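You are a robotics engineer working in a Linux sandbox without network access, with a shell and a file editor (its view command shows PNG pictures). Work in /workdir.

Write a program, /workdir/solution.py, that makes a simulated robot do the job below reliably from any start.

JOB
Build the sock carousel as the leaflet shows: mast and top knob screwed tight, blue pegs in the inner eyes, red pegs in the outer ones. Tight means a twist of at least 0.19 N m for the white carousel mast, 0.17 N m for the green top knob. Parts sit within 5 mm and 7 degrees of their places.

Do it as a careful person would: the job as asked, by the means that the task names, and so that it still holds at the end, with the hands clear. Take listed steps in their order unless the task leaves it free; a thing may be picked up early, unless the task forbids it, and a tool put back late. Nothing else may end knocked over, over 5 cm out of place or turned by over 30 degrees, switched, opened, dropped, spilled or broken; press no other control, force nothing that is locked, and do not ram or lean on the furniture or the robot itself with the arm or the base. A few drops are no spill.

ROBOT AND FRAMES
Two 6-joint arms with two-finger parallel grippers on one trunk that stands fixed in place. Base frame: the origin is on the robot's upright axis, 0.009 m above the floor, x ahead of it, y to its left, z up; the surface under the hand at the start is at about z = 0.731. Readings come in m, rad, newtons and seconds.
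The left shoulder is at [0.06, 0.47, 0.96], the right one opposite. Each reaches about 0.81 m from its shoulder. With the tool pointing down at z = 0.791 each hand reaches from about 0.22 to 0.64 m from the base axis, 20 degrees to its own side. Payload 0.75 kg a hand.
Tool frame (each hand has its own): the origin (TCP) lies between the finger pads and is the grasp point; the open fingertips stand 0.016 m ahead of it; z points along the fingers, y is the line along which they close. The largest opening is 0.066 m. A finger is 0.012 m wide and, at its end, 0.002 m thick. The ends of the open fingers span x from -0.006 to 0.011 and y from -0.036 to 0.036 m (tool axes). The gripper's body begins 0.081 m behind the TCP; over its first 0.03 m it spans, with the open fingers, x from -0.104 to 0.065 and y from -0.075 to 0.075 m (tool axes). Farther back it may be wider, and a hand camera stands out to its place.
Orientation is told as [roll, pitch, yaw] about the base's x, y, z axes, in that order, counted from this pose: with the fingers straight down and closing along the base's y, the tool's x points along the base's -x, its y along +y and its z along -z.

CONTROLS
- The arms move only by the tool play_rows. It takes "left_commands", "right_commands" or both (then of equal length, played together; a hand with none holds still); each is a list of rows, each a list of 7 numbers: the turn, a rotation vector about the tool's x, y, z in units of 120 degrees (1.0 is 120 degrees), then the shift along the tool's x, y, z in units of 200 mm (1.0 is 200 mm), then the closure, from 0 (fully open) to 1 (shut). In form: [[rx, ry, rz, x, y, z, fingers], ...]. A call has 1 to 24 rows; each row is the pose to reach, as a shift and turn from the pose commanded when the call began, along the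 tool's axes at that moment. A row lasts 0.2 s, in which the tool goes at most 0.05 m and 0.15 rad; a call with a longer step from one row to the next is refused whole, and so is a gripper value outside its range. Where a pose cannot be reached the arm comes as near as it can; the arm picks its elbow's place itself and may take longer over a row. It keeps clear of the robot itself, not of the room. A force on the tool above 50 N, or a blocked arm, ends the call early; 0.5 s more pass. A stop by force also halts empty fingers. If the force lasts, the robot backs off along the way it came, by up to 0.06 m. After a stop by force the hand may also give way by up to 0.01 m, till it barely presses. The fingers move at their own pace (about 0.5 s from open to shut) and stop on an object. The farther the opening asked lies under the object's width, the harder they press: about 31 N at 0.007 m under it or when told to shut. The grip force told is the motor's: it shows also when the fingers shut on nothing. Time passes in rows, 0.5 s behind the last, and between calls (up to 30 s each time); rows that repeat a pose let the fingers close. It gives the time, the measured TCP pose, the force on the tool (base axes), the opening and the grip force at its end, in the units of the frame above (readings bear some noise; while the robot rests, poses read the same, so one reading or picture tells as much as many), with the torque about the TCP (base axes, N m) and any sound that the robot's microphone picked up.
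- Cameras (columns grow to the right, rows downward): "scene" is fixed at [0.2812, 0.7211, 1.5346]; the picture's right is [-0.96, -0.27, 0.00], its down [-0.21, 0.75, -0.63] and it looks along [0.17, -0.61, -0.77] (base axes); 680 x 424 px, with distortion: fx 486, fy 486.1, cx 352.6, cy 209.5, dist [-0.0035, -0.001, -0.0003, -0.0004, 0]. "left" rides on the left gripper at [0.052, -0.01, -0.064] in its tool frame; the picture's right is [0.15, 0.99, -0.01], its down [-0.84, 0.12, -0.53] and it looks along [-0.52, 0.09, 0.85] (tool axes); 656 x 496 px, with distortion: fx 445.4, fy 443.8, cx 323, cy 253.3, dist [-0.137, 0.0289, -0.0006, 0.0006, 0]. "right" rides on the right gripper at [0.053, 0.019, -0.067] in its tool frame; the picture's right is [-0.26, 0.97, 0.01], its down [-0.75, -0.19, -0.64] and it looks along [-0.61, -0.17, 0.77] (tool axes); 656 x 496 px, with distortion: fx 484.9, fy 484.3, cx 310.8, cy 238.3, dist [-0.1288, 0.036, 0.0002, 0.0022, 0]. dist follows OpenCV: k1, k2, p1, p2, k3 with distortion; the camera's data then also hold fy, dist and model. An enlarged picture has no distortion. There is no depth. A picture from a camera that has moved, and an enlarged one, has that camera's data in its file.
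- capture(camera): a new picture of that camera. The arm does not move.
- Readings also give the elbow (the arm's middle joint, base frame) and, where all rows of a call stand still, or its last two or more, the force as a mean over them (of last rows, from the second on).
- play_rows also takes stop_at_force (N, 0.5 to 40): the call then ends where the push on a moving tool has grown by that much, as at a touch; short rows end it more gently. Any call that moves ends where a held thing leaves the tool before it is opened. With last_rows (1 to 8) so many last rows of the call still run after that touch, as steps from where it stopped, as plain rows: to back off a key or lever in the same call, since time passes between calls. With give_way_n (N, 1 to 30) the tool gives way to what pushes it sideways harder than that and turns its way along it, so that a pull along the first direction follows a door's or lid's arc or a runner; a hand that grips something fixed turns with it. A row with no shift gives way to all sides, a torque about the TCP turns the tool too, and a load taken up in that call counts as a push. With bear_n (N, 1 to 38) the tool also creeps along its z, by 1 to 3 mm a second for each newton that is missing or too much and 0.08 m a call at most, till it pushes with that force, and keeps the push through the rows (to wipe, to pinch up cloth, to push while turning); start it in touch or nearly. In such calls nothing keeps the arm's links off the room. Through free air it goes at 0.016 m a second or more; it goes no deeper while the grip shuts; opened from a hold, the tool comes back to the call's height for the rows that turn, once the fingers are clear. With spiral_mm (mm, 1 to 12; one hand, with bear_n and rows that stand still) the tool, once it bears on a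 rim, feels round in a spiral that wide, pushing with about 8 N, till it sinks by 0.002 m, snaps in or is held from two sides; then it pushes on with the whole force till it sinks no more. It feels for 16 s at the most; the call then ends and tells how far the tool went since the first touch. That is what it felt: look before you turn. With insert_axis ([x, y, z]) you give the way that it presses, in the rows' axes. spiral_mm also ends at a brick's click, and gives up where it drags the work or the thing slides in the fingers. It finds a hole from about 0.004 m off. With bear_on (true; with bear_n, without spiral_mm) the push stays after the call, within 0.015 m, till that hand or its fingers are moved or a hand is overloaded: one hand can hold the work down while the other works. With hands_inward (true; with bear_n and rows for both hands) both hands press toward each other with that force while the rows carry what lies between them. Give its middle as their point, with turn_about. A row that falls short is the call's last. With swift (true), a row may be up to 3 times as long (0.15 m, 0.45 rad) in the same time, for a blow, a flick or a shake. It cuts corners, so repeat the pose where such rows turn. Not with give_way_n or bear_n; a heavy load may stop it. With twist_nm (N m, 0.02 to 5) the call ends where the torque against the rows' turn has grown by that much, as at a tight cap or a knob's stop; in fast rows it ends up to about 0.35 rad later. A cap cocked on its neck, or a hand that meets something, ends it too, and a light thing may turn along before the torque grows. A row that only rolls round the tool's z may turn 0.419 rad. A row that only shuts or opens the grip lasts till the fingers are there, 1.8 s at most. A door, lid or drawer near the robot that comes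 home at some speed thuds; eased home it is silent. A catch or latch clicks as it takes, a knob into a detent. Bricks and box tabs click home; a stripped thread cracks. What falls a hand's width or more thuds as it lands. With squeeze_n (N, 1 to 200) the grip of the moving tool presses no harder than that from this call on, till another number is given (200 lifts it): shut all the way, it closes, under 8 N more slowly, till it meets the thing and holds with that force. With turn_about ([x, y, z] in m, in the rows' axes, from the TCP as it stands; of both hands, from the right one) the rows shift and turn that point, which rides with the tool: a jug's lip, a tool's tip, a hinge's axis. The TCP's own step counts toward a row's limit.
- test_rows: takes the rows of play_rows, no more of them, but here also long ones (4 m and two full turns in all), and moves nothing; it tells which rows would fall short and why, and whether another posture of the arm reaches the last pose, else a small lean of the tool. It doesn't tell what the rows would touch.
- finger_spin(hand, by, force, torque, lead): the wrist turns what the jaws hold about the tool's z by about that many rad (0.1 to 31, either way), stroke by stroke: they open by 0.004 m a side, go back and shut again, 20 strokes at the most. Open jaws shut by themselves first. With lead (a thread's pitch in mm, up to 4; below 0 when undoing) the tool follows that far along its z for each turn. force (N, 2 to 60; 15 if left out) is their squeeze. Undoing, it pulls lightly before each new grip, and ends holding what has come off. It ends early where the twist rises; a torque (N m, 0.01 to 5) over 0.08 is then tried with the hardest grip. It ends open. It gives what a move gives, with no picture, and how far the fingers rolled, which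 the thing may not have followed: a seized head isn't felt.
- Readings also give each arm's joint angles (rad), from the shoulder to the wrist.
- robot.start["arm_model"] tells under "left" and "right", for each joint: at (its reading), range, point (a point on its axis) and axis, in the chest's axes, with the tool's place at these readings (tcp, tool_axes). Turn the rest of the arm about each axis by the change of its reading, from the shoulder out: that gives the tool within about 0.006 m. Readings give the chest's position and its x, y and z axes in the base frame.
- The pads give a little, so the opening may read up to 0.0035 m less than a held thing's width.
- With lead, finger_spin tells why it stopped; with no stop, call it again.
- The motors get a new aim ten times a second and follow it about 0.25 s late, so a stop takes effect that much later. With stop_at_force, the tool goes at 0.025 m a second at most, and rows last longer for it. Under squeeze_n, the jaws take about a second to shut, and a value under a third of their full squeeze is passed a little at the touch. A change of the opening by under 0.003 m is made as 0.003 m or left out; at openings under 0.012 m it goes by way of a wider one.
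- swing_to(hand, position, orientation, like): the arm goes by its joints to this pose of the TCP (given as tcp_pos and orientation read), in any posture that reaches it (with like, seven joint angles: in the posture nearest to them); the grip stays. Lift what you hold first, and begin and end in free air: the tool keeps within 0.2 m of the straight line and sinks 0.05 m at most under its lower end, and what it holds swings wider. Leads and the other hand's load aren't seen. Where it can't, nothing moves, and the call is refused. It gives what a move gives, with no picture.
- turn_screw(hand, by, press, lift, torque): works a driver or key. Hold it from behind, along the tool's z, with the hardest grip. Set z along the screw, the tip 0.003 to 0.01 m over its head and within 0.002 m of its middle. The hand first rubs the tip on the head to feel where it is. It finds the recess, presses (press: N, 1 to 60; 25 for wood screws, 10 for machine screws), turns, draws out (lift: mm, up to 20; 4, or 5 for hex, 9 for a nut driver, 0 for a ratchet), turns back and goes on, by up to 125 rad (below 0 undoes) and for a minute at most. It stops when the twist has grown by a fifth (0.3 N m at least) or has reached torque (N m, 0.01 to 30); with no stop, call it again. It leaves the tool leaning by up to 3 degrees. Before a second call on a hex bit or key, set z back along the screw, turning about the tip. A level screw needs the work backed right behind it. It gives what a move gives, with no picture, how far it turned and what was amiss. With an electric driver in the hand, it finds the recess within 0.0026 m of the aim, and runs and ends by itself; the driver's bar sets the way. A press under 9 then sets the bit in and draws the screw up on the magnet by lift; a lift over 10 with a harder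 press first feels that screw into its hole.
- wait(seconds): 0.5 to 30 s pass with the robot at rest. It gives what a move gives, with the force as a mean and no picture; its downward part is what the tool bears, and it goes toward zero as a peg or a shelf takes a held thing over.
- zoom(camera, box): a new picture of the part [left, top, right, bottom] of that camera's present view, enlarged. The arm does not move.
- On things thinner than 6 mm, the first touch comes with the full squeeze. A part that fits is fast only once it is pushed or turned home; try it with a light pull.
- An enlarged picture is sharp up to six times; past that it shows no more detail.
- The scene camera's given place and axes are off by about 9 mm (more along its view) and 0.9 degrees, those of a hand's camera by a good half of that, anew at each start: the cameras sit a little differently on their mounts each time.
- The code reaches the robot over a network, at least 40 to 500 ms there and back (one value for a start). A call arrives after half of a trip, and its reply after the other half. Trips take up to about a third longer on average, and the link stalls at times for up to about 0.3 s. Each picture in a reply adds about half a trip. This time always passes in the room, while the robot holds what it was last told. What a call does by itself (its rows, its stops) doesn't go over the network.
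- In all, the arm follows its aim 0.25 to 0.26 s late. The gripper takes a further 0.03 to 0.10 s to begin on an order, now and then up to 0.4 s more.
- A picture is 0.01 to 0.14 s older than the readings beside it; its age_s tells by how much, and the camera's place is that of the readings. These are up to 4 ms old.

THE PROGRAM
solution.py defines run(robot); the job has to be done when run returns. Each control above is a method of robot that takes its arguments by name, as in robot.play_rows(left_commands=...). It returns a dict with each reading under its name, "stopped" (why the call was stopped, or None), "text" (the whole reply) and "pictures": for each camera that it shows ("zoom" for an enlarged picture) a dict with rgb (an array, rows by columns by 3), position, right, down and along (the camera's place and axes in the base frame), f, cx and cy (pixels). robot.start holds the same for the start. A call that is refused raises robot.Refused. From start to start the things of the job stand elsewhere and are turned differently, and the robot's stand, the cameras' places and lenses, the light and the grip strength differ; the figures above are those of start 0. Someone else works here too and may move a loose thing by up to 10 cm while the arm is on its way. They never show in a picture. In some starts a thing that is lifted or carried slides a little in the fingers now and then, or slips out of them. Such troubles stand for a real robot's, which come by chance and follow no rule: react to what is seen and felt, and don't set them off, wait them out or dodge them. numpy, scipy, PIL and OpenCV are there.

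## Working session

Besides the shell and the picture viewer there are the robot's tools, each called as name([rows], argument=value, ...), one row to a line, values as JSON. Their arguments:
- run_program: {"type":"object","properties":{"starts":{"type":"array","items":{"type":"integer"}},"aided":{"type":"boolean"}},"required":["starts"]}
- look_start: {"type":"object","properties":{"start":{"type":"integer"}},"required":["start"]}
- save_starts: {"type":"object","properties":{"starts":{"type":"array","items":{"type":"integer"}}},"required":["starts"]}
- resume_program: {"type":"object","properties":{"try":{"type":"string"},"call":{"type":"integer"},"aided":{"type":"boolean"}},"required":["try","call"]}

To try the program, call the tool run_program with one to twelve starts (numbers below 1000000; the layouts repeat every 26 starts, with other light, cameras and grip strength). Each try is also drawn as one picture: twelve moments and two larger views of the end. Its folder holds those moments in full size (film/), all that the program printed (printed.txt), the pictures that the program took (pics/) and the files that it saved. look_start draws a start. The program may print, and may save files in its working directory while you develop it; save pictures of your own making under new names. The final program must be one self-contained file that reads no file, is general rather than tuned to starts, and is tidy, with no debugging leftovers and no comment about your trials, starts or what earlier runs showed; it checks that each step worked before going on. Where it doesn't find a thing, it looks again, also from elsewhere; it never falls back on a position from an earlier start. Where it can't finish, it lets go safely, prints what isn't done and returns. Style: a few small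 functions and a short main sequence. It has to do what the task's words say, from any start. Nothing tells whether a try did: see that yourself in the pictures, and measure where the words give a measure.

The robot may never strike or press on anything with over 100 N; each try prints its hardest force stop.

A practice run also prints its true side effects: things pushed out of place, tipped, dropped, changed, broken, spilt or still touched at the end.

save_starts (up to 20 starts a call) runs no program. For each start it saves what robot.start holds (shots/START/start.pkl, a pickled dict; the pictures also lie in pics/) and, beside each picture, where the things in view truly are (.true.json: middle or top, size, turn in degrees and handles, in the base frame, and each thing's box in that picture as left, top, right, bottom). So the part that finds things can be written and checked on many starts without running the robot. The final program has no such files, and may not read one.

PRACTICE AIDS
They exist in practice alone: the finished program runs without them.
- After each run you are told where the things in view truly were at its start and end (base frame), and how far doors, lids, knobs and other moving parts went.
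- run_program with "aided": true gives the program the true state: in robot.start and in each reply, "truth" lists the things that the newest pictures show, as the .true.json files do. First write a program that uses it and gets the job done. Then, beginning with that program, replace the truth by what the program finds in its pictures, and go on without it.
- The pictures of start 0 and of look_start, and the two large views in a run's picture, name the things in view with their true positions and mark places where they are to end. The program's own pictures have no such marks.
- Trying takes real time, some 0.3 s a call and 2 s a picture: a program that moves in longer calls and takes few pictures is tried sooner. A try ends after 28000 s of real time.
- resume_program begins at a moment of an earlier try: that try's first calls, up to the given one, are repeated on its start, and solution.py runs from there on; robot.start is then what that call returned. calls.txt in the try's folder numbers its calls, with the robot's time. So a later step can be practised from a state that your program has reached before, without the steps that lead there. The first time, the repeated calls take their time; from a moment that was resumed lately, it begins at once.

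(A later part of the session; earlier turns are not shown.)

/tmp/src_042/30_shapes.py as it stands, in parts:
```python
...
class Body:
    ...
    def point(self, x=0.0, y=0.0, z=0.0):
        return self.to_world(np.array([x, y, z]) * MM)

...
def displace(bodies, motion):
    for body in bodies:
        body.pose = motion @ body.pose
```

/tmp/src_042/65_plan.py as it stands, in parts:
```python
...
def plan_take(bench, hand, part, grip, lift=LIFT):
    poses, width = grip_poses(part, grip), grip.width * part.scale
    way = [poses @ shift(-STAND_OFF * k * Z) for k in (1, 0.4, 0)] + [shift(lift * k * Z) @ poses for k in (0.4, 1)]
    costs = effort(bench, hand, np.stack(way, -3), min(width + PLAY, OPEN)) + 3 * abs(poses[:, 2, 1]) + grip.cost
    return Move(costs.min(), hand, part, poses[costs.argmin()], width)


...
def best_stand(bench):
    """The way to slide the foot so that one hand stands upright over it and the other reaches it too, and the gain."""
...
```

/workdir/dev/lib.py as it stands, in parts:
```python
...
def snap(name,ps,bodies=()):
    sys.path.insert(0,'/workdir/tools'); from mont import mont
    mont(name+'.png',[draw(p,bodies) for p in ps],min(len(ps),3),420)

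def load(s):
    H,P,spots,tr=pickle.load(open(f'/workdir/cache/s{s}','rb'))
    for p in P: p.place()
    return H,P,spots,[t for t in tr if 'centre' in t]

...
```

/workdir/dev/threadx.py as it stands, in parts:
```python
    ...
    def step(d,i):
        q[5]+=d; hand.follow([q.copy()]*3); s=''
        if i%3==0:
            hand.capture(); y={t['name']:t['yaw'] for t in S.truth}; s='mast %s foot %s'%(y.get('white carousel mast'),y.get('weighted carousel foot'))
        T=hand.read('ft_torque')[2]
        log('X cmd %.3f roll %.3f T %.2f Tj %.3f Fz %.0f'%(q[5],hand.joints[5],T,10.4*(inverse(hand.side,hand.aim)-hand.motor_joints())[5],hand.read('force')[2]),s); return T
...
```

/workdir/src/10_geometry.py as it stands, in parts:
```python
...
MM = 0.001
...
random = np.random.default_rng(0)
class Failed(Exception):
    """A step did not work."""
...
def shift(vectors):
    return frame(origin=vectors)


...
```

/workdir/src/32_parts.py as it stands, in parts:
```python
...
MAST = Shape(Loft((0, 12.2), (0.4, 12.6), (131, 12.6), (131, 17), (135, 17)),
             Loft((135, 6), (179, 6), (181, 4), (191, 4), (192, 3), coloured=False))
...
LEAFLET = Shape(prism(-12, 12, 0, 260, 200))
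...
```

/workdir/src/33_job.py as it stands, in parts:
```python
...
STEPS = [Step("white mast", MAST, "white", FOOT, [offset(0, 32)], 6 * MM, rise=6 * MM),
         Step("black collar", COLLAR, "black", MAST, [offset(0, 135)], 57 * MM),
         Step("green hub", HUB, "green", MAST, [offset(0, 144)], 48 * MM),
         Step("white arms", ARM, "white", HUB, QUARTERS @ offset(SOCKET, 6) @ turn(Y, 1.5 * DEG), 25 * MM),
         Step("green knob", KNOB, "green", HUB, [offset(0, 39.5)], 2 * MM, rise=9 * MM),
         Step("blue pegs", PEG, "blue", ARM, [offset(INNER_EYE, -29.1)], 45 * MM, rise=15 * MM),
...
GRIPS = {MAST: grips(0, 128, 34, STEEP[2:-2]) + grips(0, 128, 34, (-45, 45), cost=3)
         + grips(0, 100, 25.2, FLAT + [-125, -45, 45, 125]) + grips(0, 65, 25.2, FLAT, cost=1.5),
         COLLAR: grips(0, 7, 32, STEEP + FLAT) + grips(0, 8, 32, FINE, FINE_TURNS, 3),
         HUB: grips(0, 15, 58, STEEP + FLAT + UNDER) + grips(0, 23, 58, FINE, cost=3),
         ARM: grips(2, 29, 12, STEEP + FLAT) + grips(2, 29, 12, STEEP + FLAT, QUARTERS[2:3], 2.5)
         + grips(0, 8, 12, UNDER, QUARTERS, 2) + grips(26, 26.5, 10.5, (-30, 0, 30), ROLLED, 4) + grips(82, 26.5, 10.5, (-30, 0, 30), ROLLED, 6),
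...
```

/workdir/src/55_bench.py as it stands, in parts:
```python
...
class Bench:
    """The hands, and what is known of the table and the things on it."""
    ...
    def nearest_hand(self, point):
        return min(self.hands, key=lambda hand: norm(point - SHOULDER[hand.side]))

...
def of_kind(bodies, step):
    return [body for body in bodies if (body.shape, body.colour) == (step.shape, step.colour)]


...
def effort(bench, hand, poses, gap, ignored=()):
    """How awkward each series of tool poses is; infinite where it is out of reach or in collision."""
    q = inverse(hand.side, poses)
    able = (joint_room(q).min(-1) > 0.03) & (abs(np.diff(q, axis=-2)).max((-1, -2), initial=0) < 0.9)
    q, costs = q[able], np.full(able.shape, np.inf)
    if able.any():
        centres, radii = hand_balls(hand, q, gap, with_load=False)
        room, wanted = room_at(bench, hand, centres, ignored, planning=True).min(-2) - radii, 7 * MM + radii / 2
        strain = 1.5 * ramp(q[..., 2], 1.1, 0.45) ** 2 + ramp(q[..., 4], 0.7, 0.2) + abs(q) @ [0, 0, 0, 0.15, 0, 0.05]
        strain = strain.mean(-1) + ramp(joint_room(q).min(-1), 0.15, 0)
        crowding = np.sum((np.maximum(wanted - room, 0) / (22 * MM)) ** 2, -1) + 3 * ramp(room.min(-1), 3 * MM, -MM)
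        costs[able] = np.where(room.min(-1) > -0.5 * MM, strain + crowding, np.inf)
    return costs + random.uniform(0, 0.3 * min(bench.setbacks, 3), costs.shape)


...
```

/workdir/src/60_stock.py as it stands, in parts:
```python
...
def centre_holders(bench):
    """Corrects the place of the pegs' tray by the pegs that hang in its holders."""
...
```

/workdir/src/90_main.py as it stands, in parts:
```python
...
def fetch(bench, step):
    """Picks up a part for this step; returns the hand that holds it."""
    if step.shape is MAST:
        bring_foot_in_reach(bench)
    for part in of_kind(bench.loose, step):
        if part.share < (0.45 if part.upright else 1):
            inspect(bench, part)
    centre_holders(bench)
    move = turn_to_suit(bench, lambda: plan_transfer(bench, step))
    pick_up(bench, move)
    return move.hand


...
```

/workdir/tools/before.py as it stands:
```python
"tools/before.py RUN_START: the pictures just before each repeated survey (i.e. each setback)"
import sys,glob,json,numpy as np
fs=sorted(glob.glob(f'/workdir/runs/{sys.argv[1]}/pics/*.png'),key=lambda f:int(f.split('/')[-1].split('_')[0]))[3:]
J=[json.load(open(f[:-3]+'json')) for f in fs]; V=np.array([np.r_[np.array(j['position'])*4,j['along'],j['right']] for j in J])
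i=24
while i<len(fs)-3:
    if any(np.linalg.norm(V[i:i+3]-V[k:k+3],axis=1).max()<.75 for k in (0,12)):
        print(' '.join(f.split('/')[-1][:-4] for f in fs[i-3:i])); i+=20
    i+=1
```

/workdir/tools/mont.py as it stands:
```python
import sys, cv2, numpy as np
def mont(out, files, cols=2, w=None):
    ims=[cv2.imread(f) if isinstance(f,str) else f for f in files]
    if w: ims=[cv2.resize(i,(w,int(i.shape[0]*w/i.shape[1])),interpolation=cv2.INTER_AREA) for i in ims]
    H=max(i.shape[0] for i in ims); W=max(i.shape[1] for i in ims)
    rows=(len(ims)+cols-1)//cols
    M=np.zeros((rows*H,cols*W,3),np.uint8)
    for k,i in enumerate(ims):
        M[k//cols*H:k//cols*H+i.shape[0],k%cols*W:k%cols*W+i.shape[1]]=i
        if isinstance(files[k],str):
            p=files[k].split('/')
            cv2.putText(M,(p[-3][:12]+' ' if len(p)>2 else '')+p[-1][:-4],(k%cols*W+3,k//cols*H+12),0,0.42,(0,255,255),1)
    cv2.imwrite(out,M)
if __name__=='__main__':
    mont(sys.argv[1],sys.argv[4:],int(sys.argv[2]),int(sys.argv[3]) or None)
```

```bash
cd /workdir; P=runs/051_start201/pics; python tools/mont.py view/a.png 3 500 $P/1128_right.png $P/1130_right.png $P/1135_right.png $P/1184_right.png $P/1190_right.png $P/1202_right.png; for k in 1128 1130 1135; do cut -c1-50 $P/${k}_right.json; echo; done
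```

```text
{"position": [0.3093, -0.2014, 0.937], "right": [-

{"position": [0.3098, -0.1913, 0.905], "right": [-

{"position": [0.3117, -0.1896, 0.9691], "right": [
```

View /workdir/view/a.png

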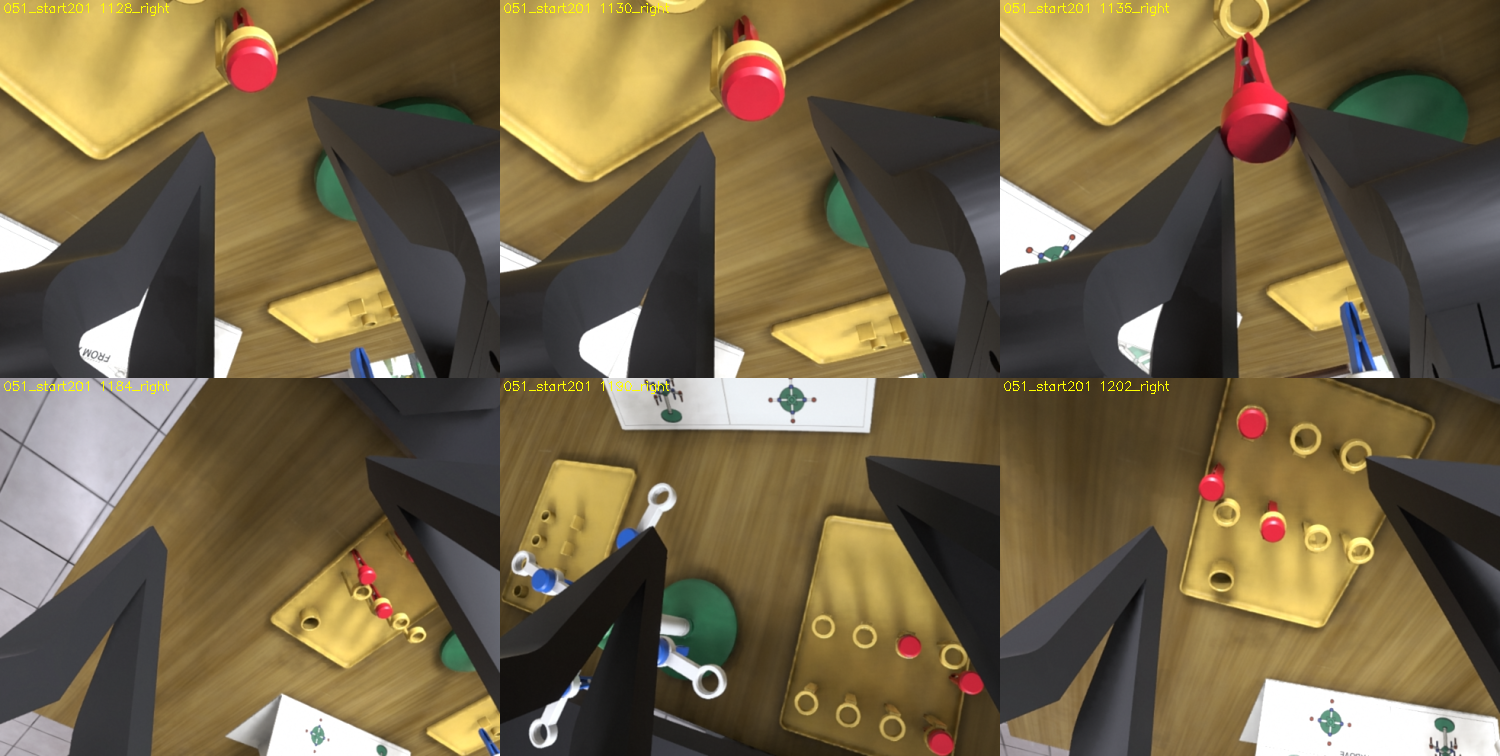

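```bash
cd /workdir; P=runs/051_start201/pics; python tools/mont.py view/a.png 6 300 $(ls $P/*.png | awk -F/ '{split($NF,a,"_"); if (a[1]>2540 && a[1]<2660) print}' | sort | head -24)
```

```text
(no output)
```

View /workdir/view/a.png

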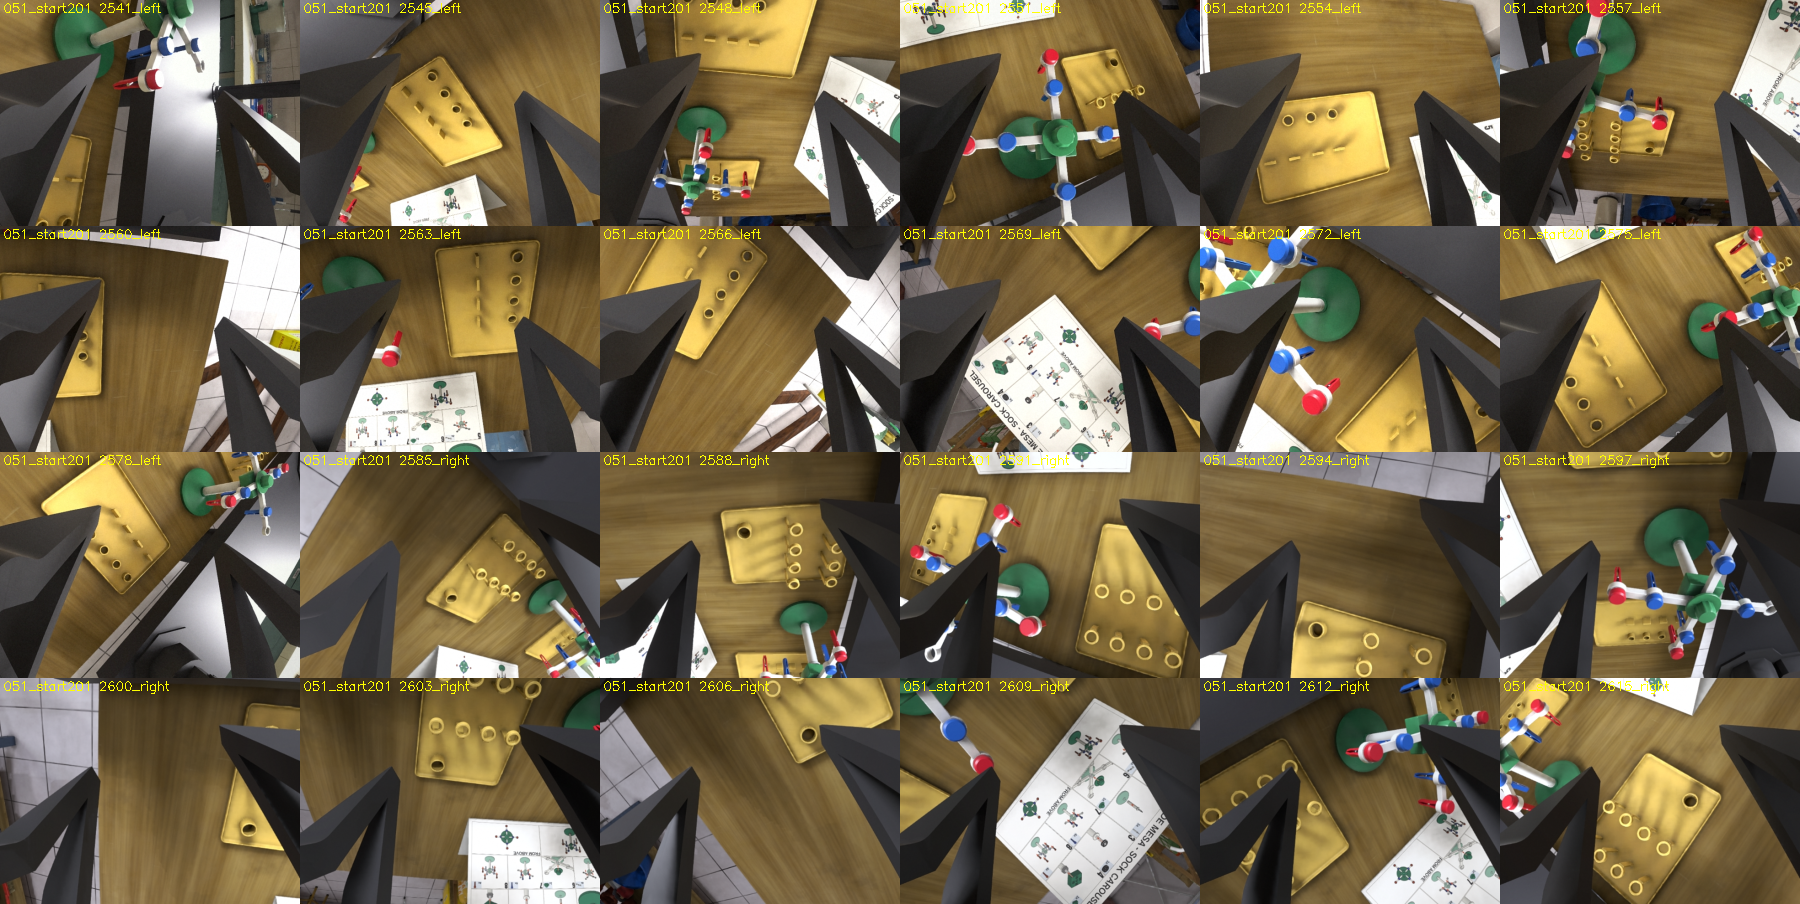

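```bash
cd /workdir; for r in 051_start204 051_start205; do python tools/before.py $r; done; ls runs/051_start205/pics | grep png | sort -n | awk -F_ '$1>200 && $1<620' | sed 's/.png//; s/eft//; s/ight//' | tr '\n' ' '
```

```text
911_right 916_left 920_left
122_left 125_left 127_left
291_right 295_right 298_right
202_r 205_r 209_r 212_r 215_r 218_r 225_l 229_l 234_l 238_l 240_l 249_l 252_l 254_l 278_l 283_r 286_r 291_r 295_r 298_r 305_l 308_l 311_l 314_l 318_l 321_l 324_l 327_l 330_l 333_l 337_l 340_l 346_r 349_r 352_r 356_r 359_r 362_r 365_r 368_r 371_r 375_r 379_r 382_r 388_l 393_l 398_l 405_r 409_r 412_r 416_r 420_r 423_r 425_r 429_r 435_l 437_l 445_l 452_l 454_r 456_r 457_l 463_l 465_r 468_r 469_l 471_l 473_r 476_r 477_l 482_l 484_r 488_r 489_l 493_l 500_l 504_l 509_l 513_l 515_l 523_l 533_l 545_l 556_l 567_l 578_l 602_l 606_l 608_l 612_l 616_l 618_l 
```

```bash
cd /workdir; P=runs/051_start205/pics; Q=runs/051_start204/pics; python tools/mont.py view/a.png 4 420 $P/122_left.png $P/125_left.png $P/127_left.png $P/249_left.png $P/254_left.png $P/278_left.png $P/291_right.png $P/298_right.png $(ls $Q/*.png | awk -F/ '{split($NF,a,"_"); if (a[1]>880 && a[1]<=920) print}' | sort | tail -4)
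```

```text
(no output)
```

View /workdir/view/a.png

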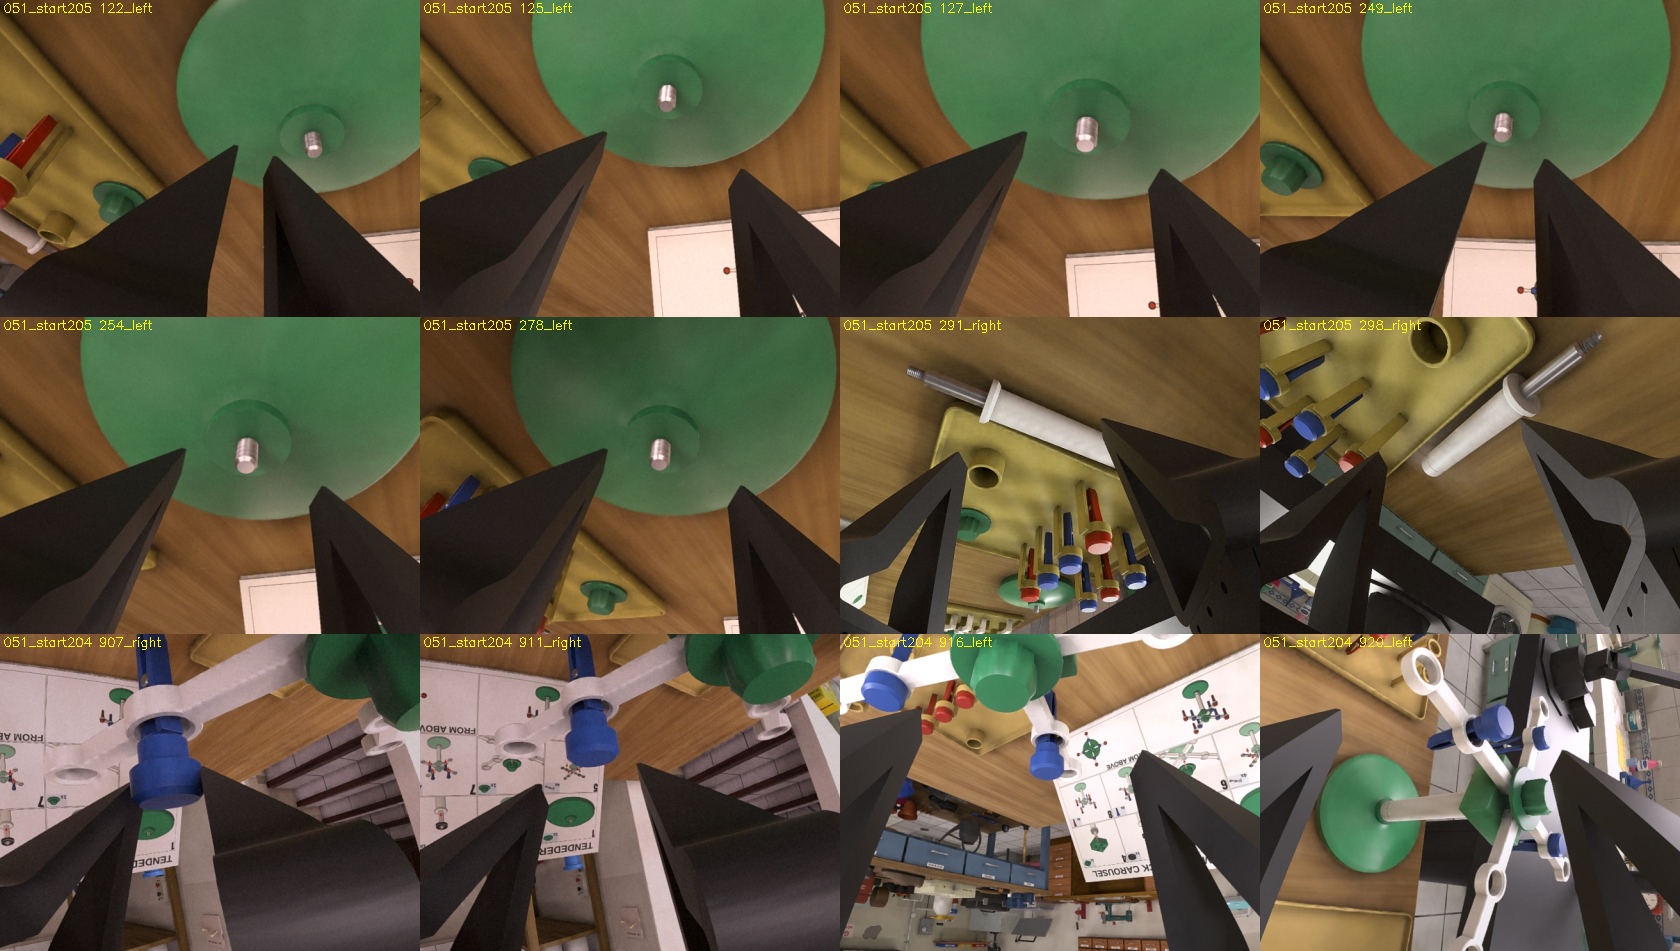

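```bash
cd /workdir; python - <<'EOF'
import sys; sys.path.insert(0,'/workdir/tools'); from ed import *
sub('55_','''    """How awkward each series of tool poses is; infinite where it is out of reach or in collision."""''',
'''    """How awkward each series of tool poses is; infinite where it is out of reach or in collision.

    The balls and the trays' shapes are a little too large, so after setbacks a slight overlap is a last resort.
    """''')
sub('55_','''        costs[able] = np.where(room.min(-1) > -0.5 * MM, strain + crowding, np.inf)''',
'''        overlap = np.maximum(-room.min(-1) / MM - 0.5, 0)
        costs[able] = np.where(overlap <= min(bench.setbacks, 4), strain + crowding + 6 * overlap, np.inf)''')
sub('90_','''    if step.shape is MAST:
        bring''','''    if not of_kind(bench.loose, step):
        raise Failed("a part is not to be found")
    if step.shape is MAST:
        bring''')
EOF
cat > /tmp/mc.py <<'EOF'
import sys; sys.path[:0]=['/workdir/dev']
import lib; from lib import *
class R:
    class Refused(Exception): pass
rng=np.random.default_rng(1)
for n in map(int,sys.argv[1:]):
    known,trays,T=pickle.load(open(f'/workdir/cache/k{n}','rb'))
    R.start=pickle.load(open(f'/workdir/shots/{n}/start.pkl','rb')); b=Bench(R)
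    b.fixtures+=[k for k in known[:3] if k.shape is LEAFLET]; b.trays=[k for k in known[:3] if k.shape is not LEAFLET]; b.built=[known[3]]; b.table=T; b.height=known[3].point()[2]
    displace(b.built,shift(best_stand(b)[0])); o=[]; P0=[(x,x.pose) for x in known[:3]+known[4:]]
    for i,st in enumerate(STEPS[:6]):
        b.loose=[x for s in STEPS[i:] for x in of_kind(known[4:],s)]; cs=[]
        for k in range(6):
            for x,p in P0: x.pose=shift(rng.normal(0,.003 if x in b.trays else .0015,3)*[1,1,.3])@p
            centre_holders(b); c=[]
            for b.setbacks in (0,4):
                best=np.inf
                for g in sorted(GRIPS[st.shape],key=lambda g:g.cost):
                    for x in of_kind(b.loose,st):
                        if g.cost<best and best>2: best=min(best,plan_take(b,b.nearest_hand(x.core),x,g).cost)
                c.append(best)
                if best<np.inf: break
            cs.append(c)
        b.setbacks=0
        if max(c[0] for c in cs)>3.5: o.append(st.name+' '+' '.join('/'.join('%.0f'%v for v in c) for c in cs))
    print(n,o,flush=True)
EOF
export OMP_NUM_THREADS=1; (python /tmp/mc.py $(seq 0 12) > /tmp/a.txt 2>&1 &); python /tmp/mc.py $(seq 13 24); sleep 10; cat /tmp/a.txt
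```

```text
13 []
14 []
15 []
16 []
17 []
18 ['green knob 6 7 7 6 6 6']
19 []
20 []
21 ['white mast 4 4 4 4 4 4']
22 []
23 []
24 []
0 []
1 []
2 []
3 []
4 []
5 []
6 []
7 []
8 []
9 []
10 []
11 []
12 []
```

```bash
cd /workdir; cmp solution.py /tmp/solution_v3.py && echo same; wc -l solution.py src/*
```

```text
same
  1875 solution.py
   134 src/10_geometry.py
    68 src/20_picture.py
   132 src/30_shapes.py
    45 src/32_parts.py
    47 src/33_job.py
   110 src/35_fit.py
    93 src/40_calibrate.py
   170 src/45_find.py
   139 src/50_hand.py
   153 src/55_bench.py
   185 src/60_stock.py
   178 src/65_plan.py
   341 src/70_act.py
    88 src/90_main.py
  3758 total
```

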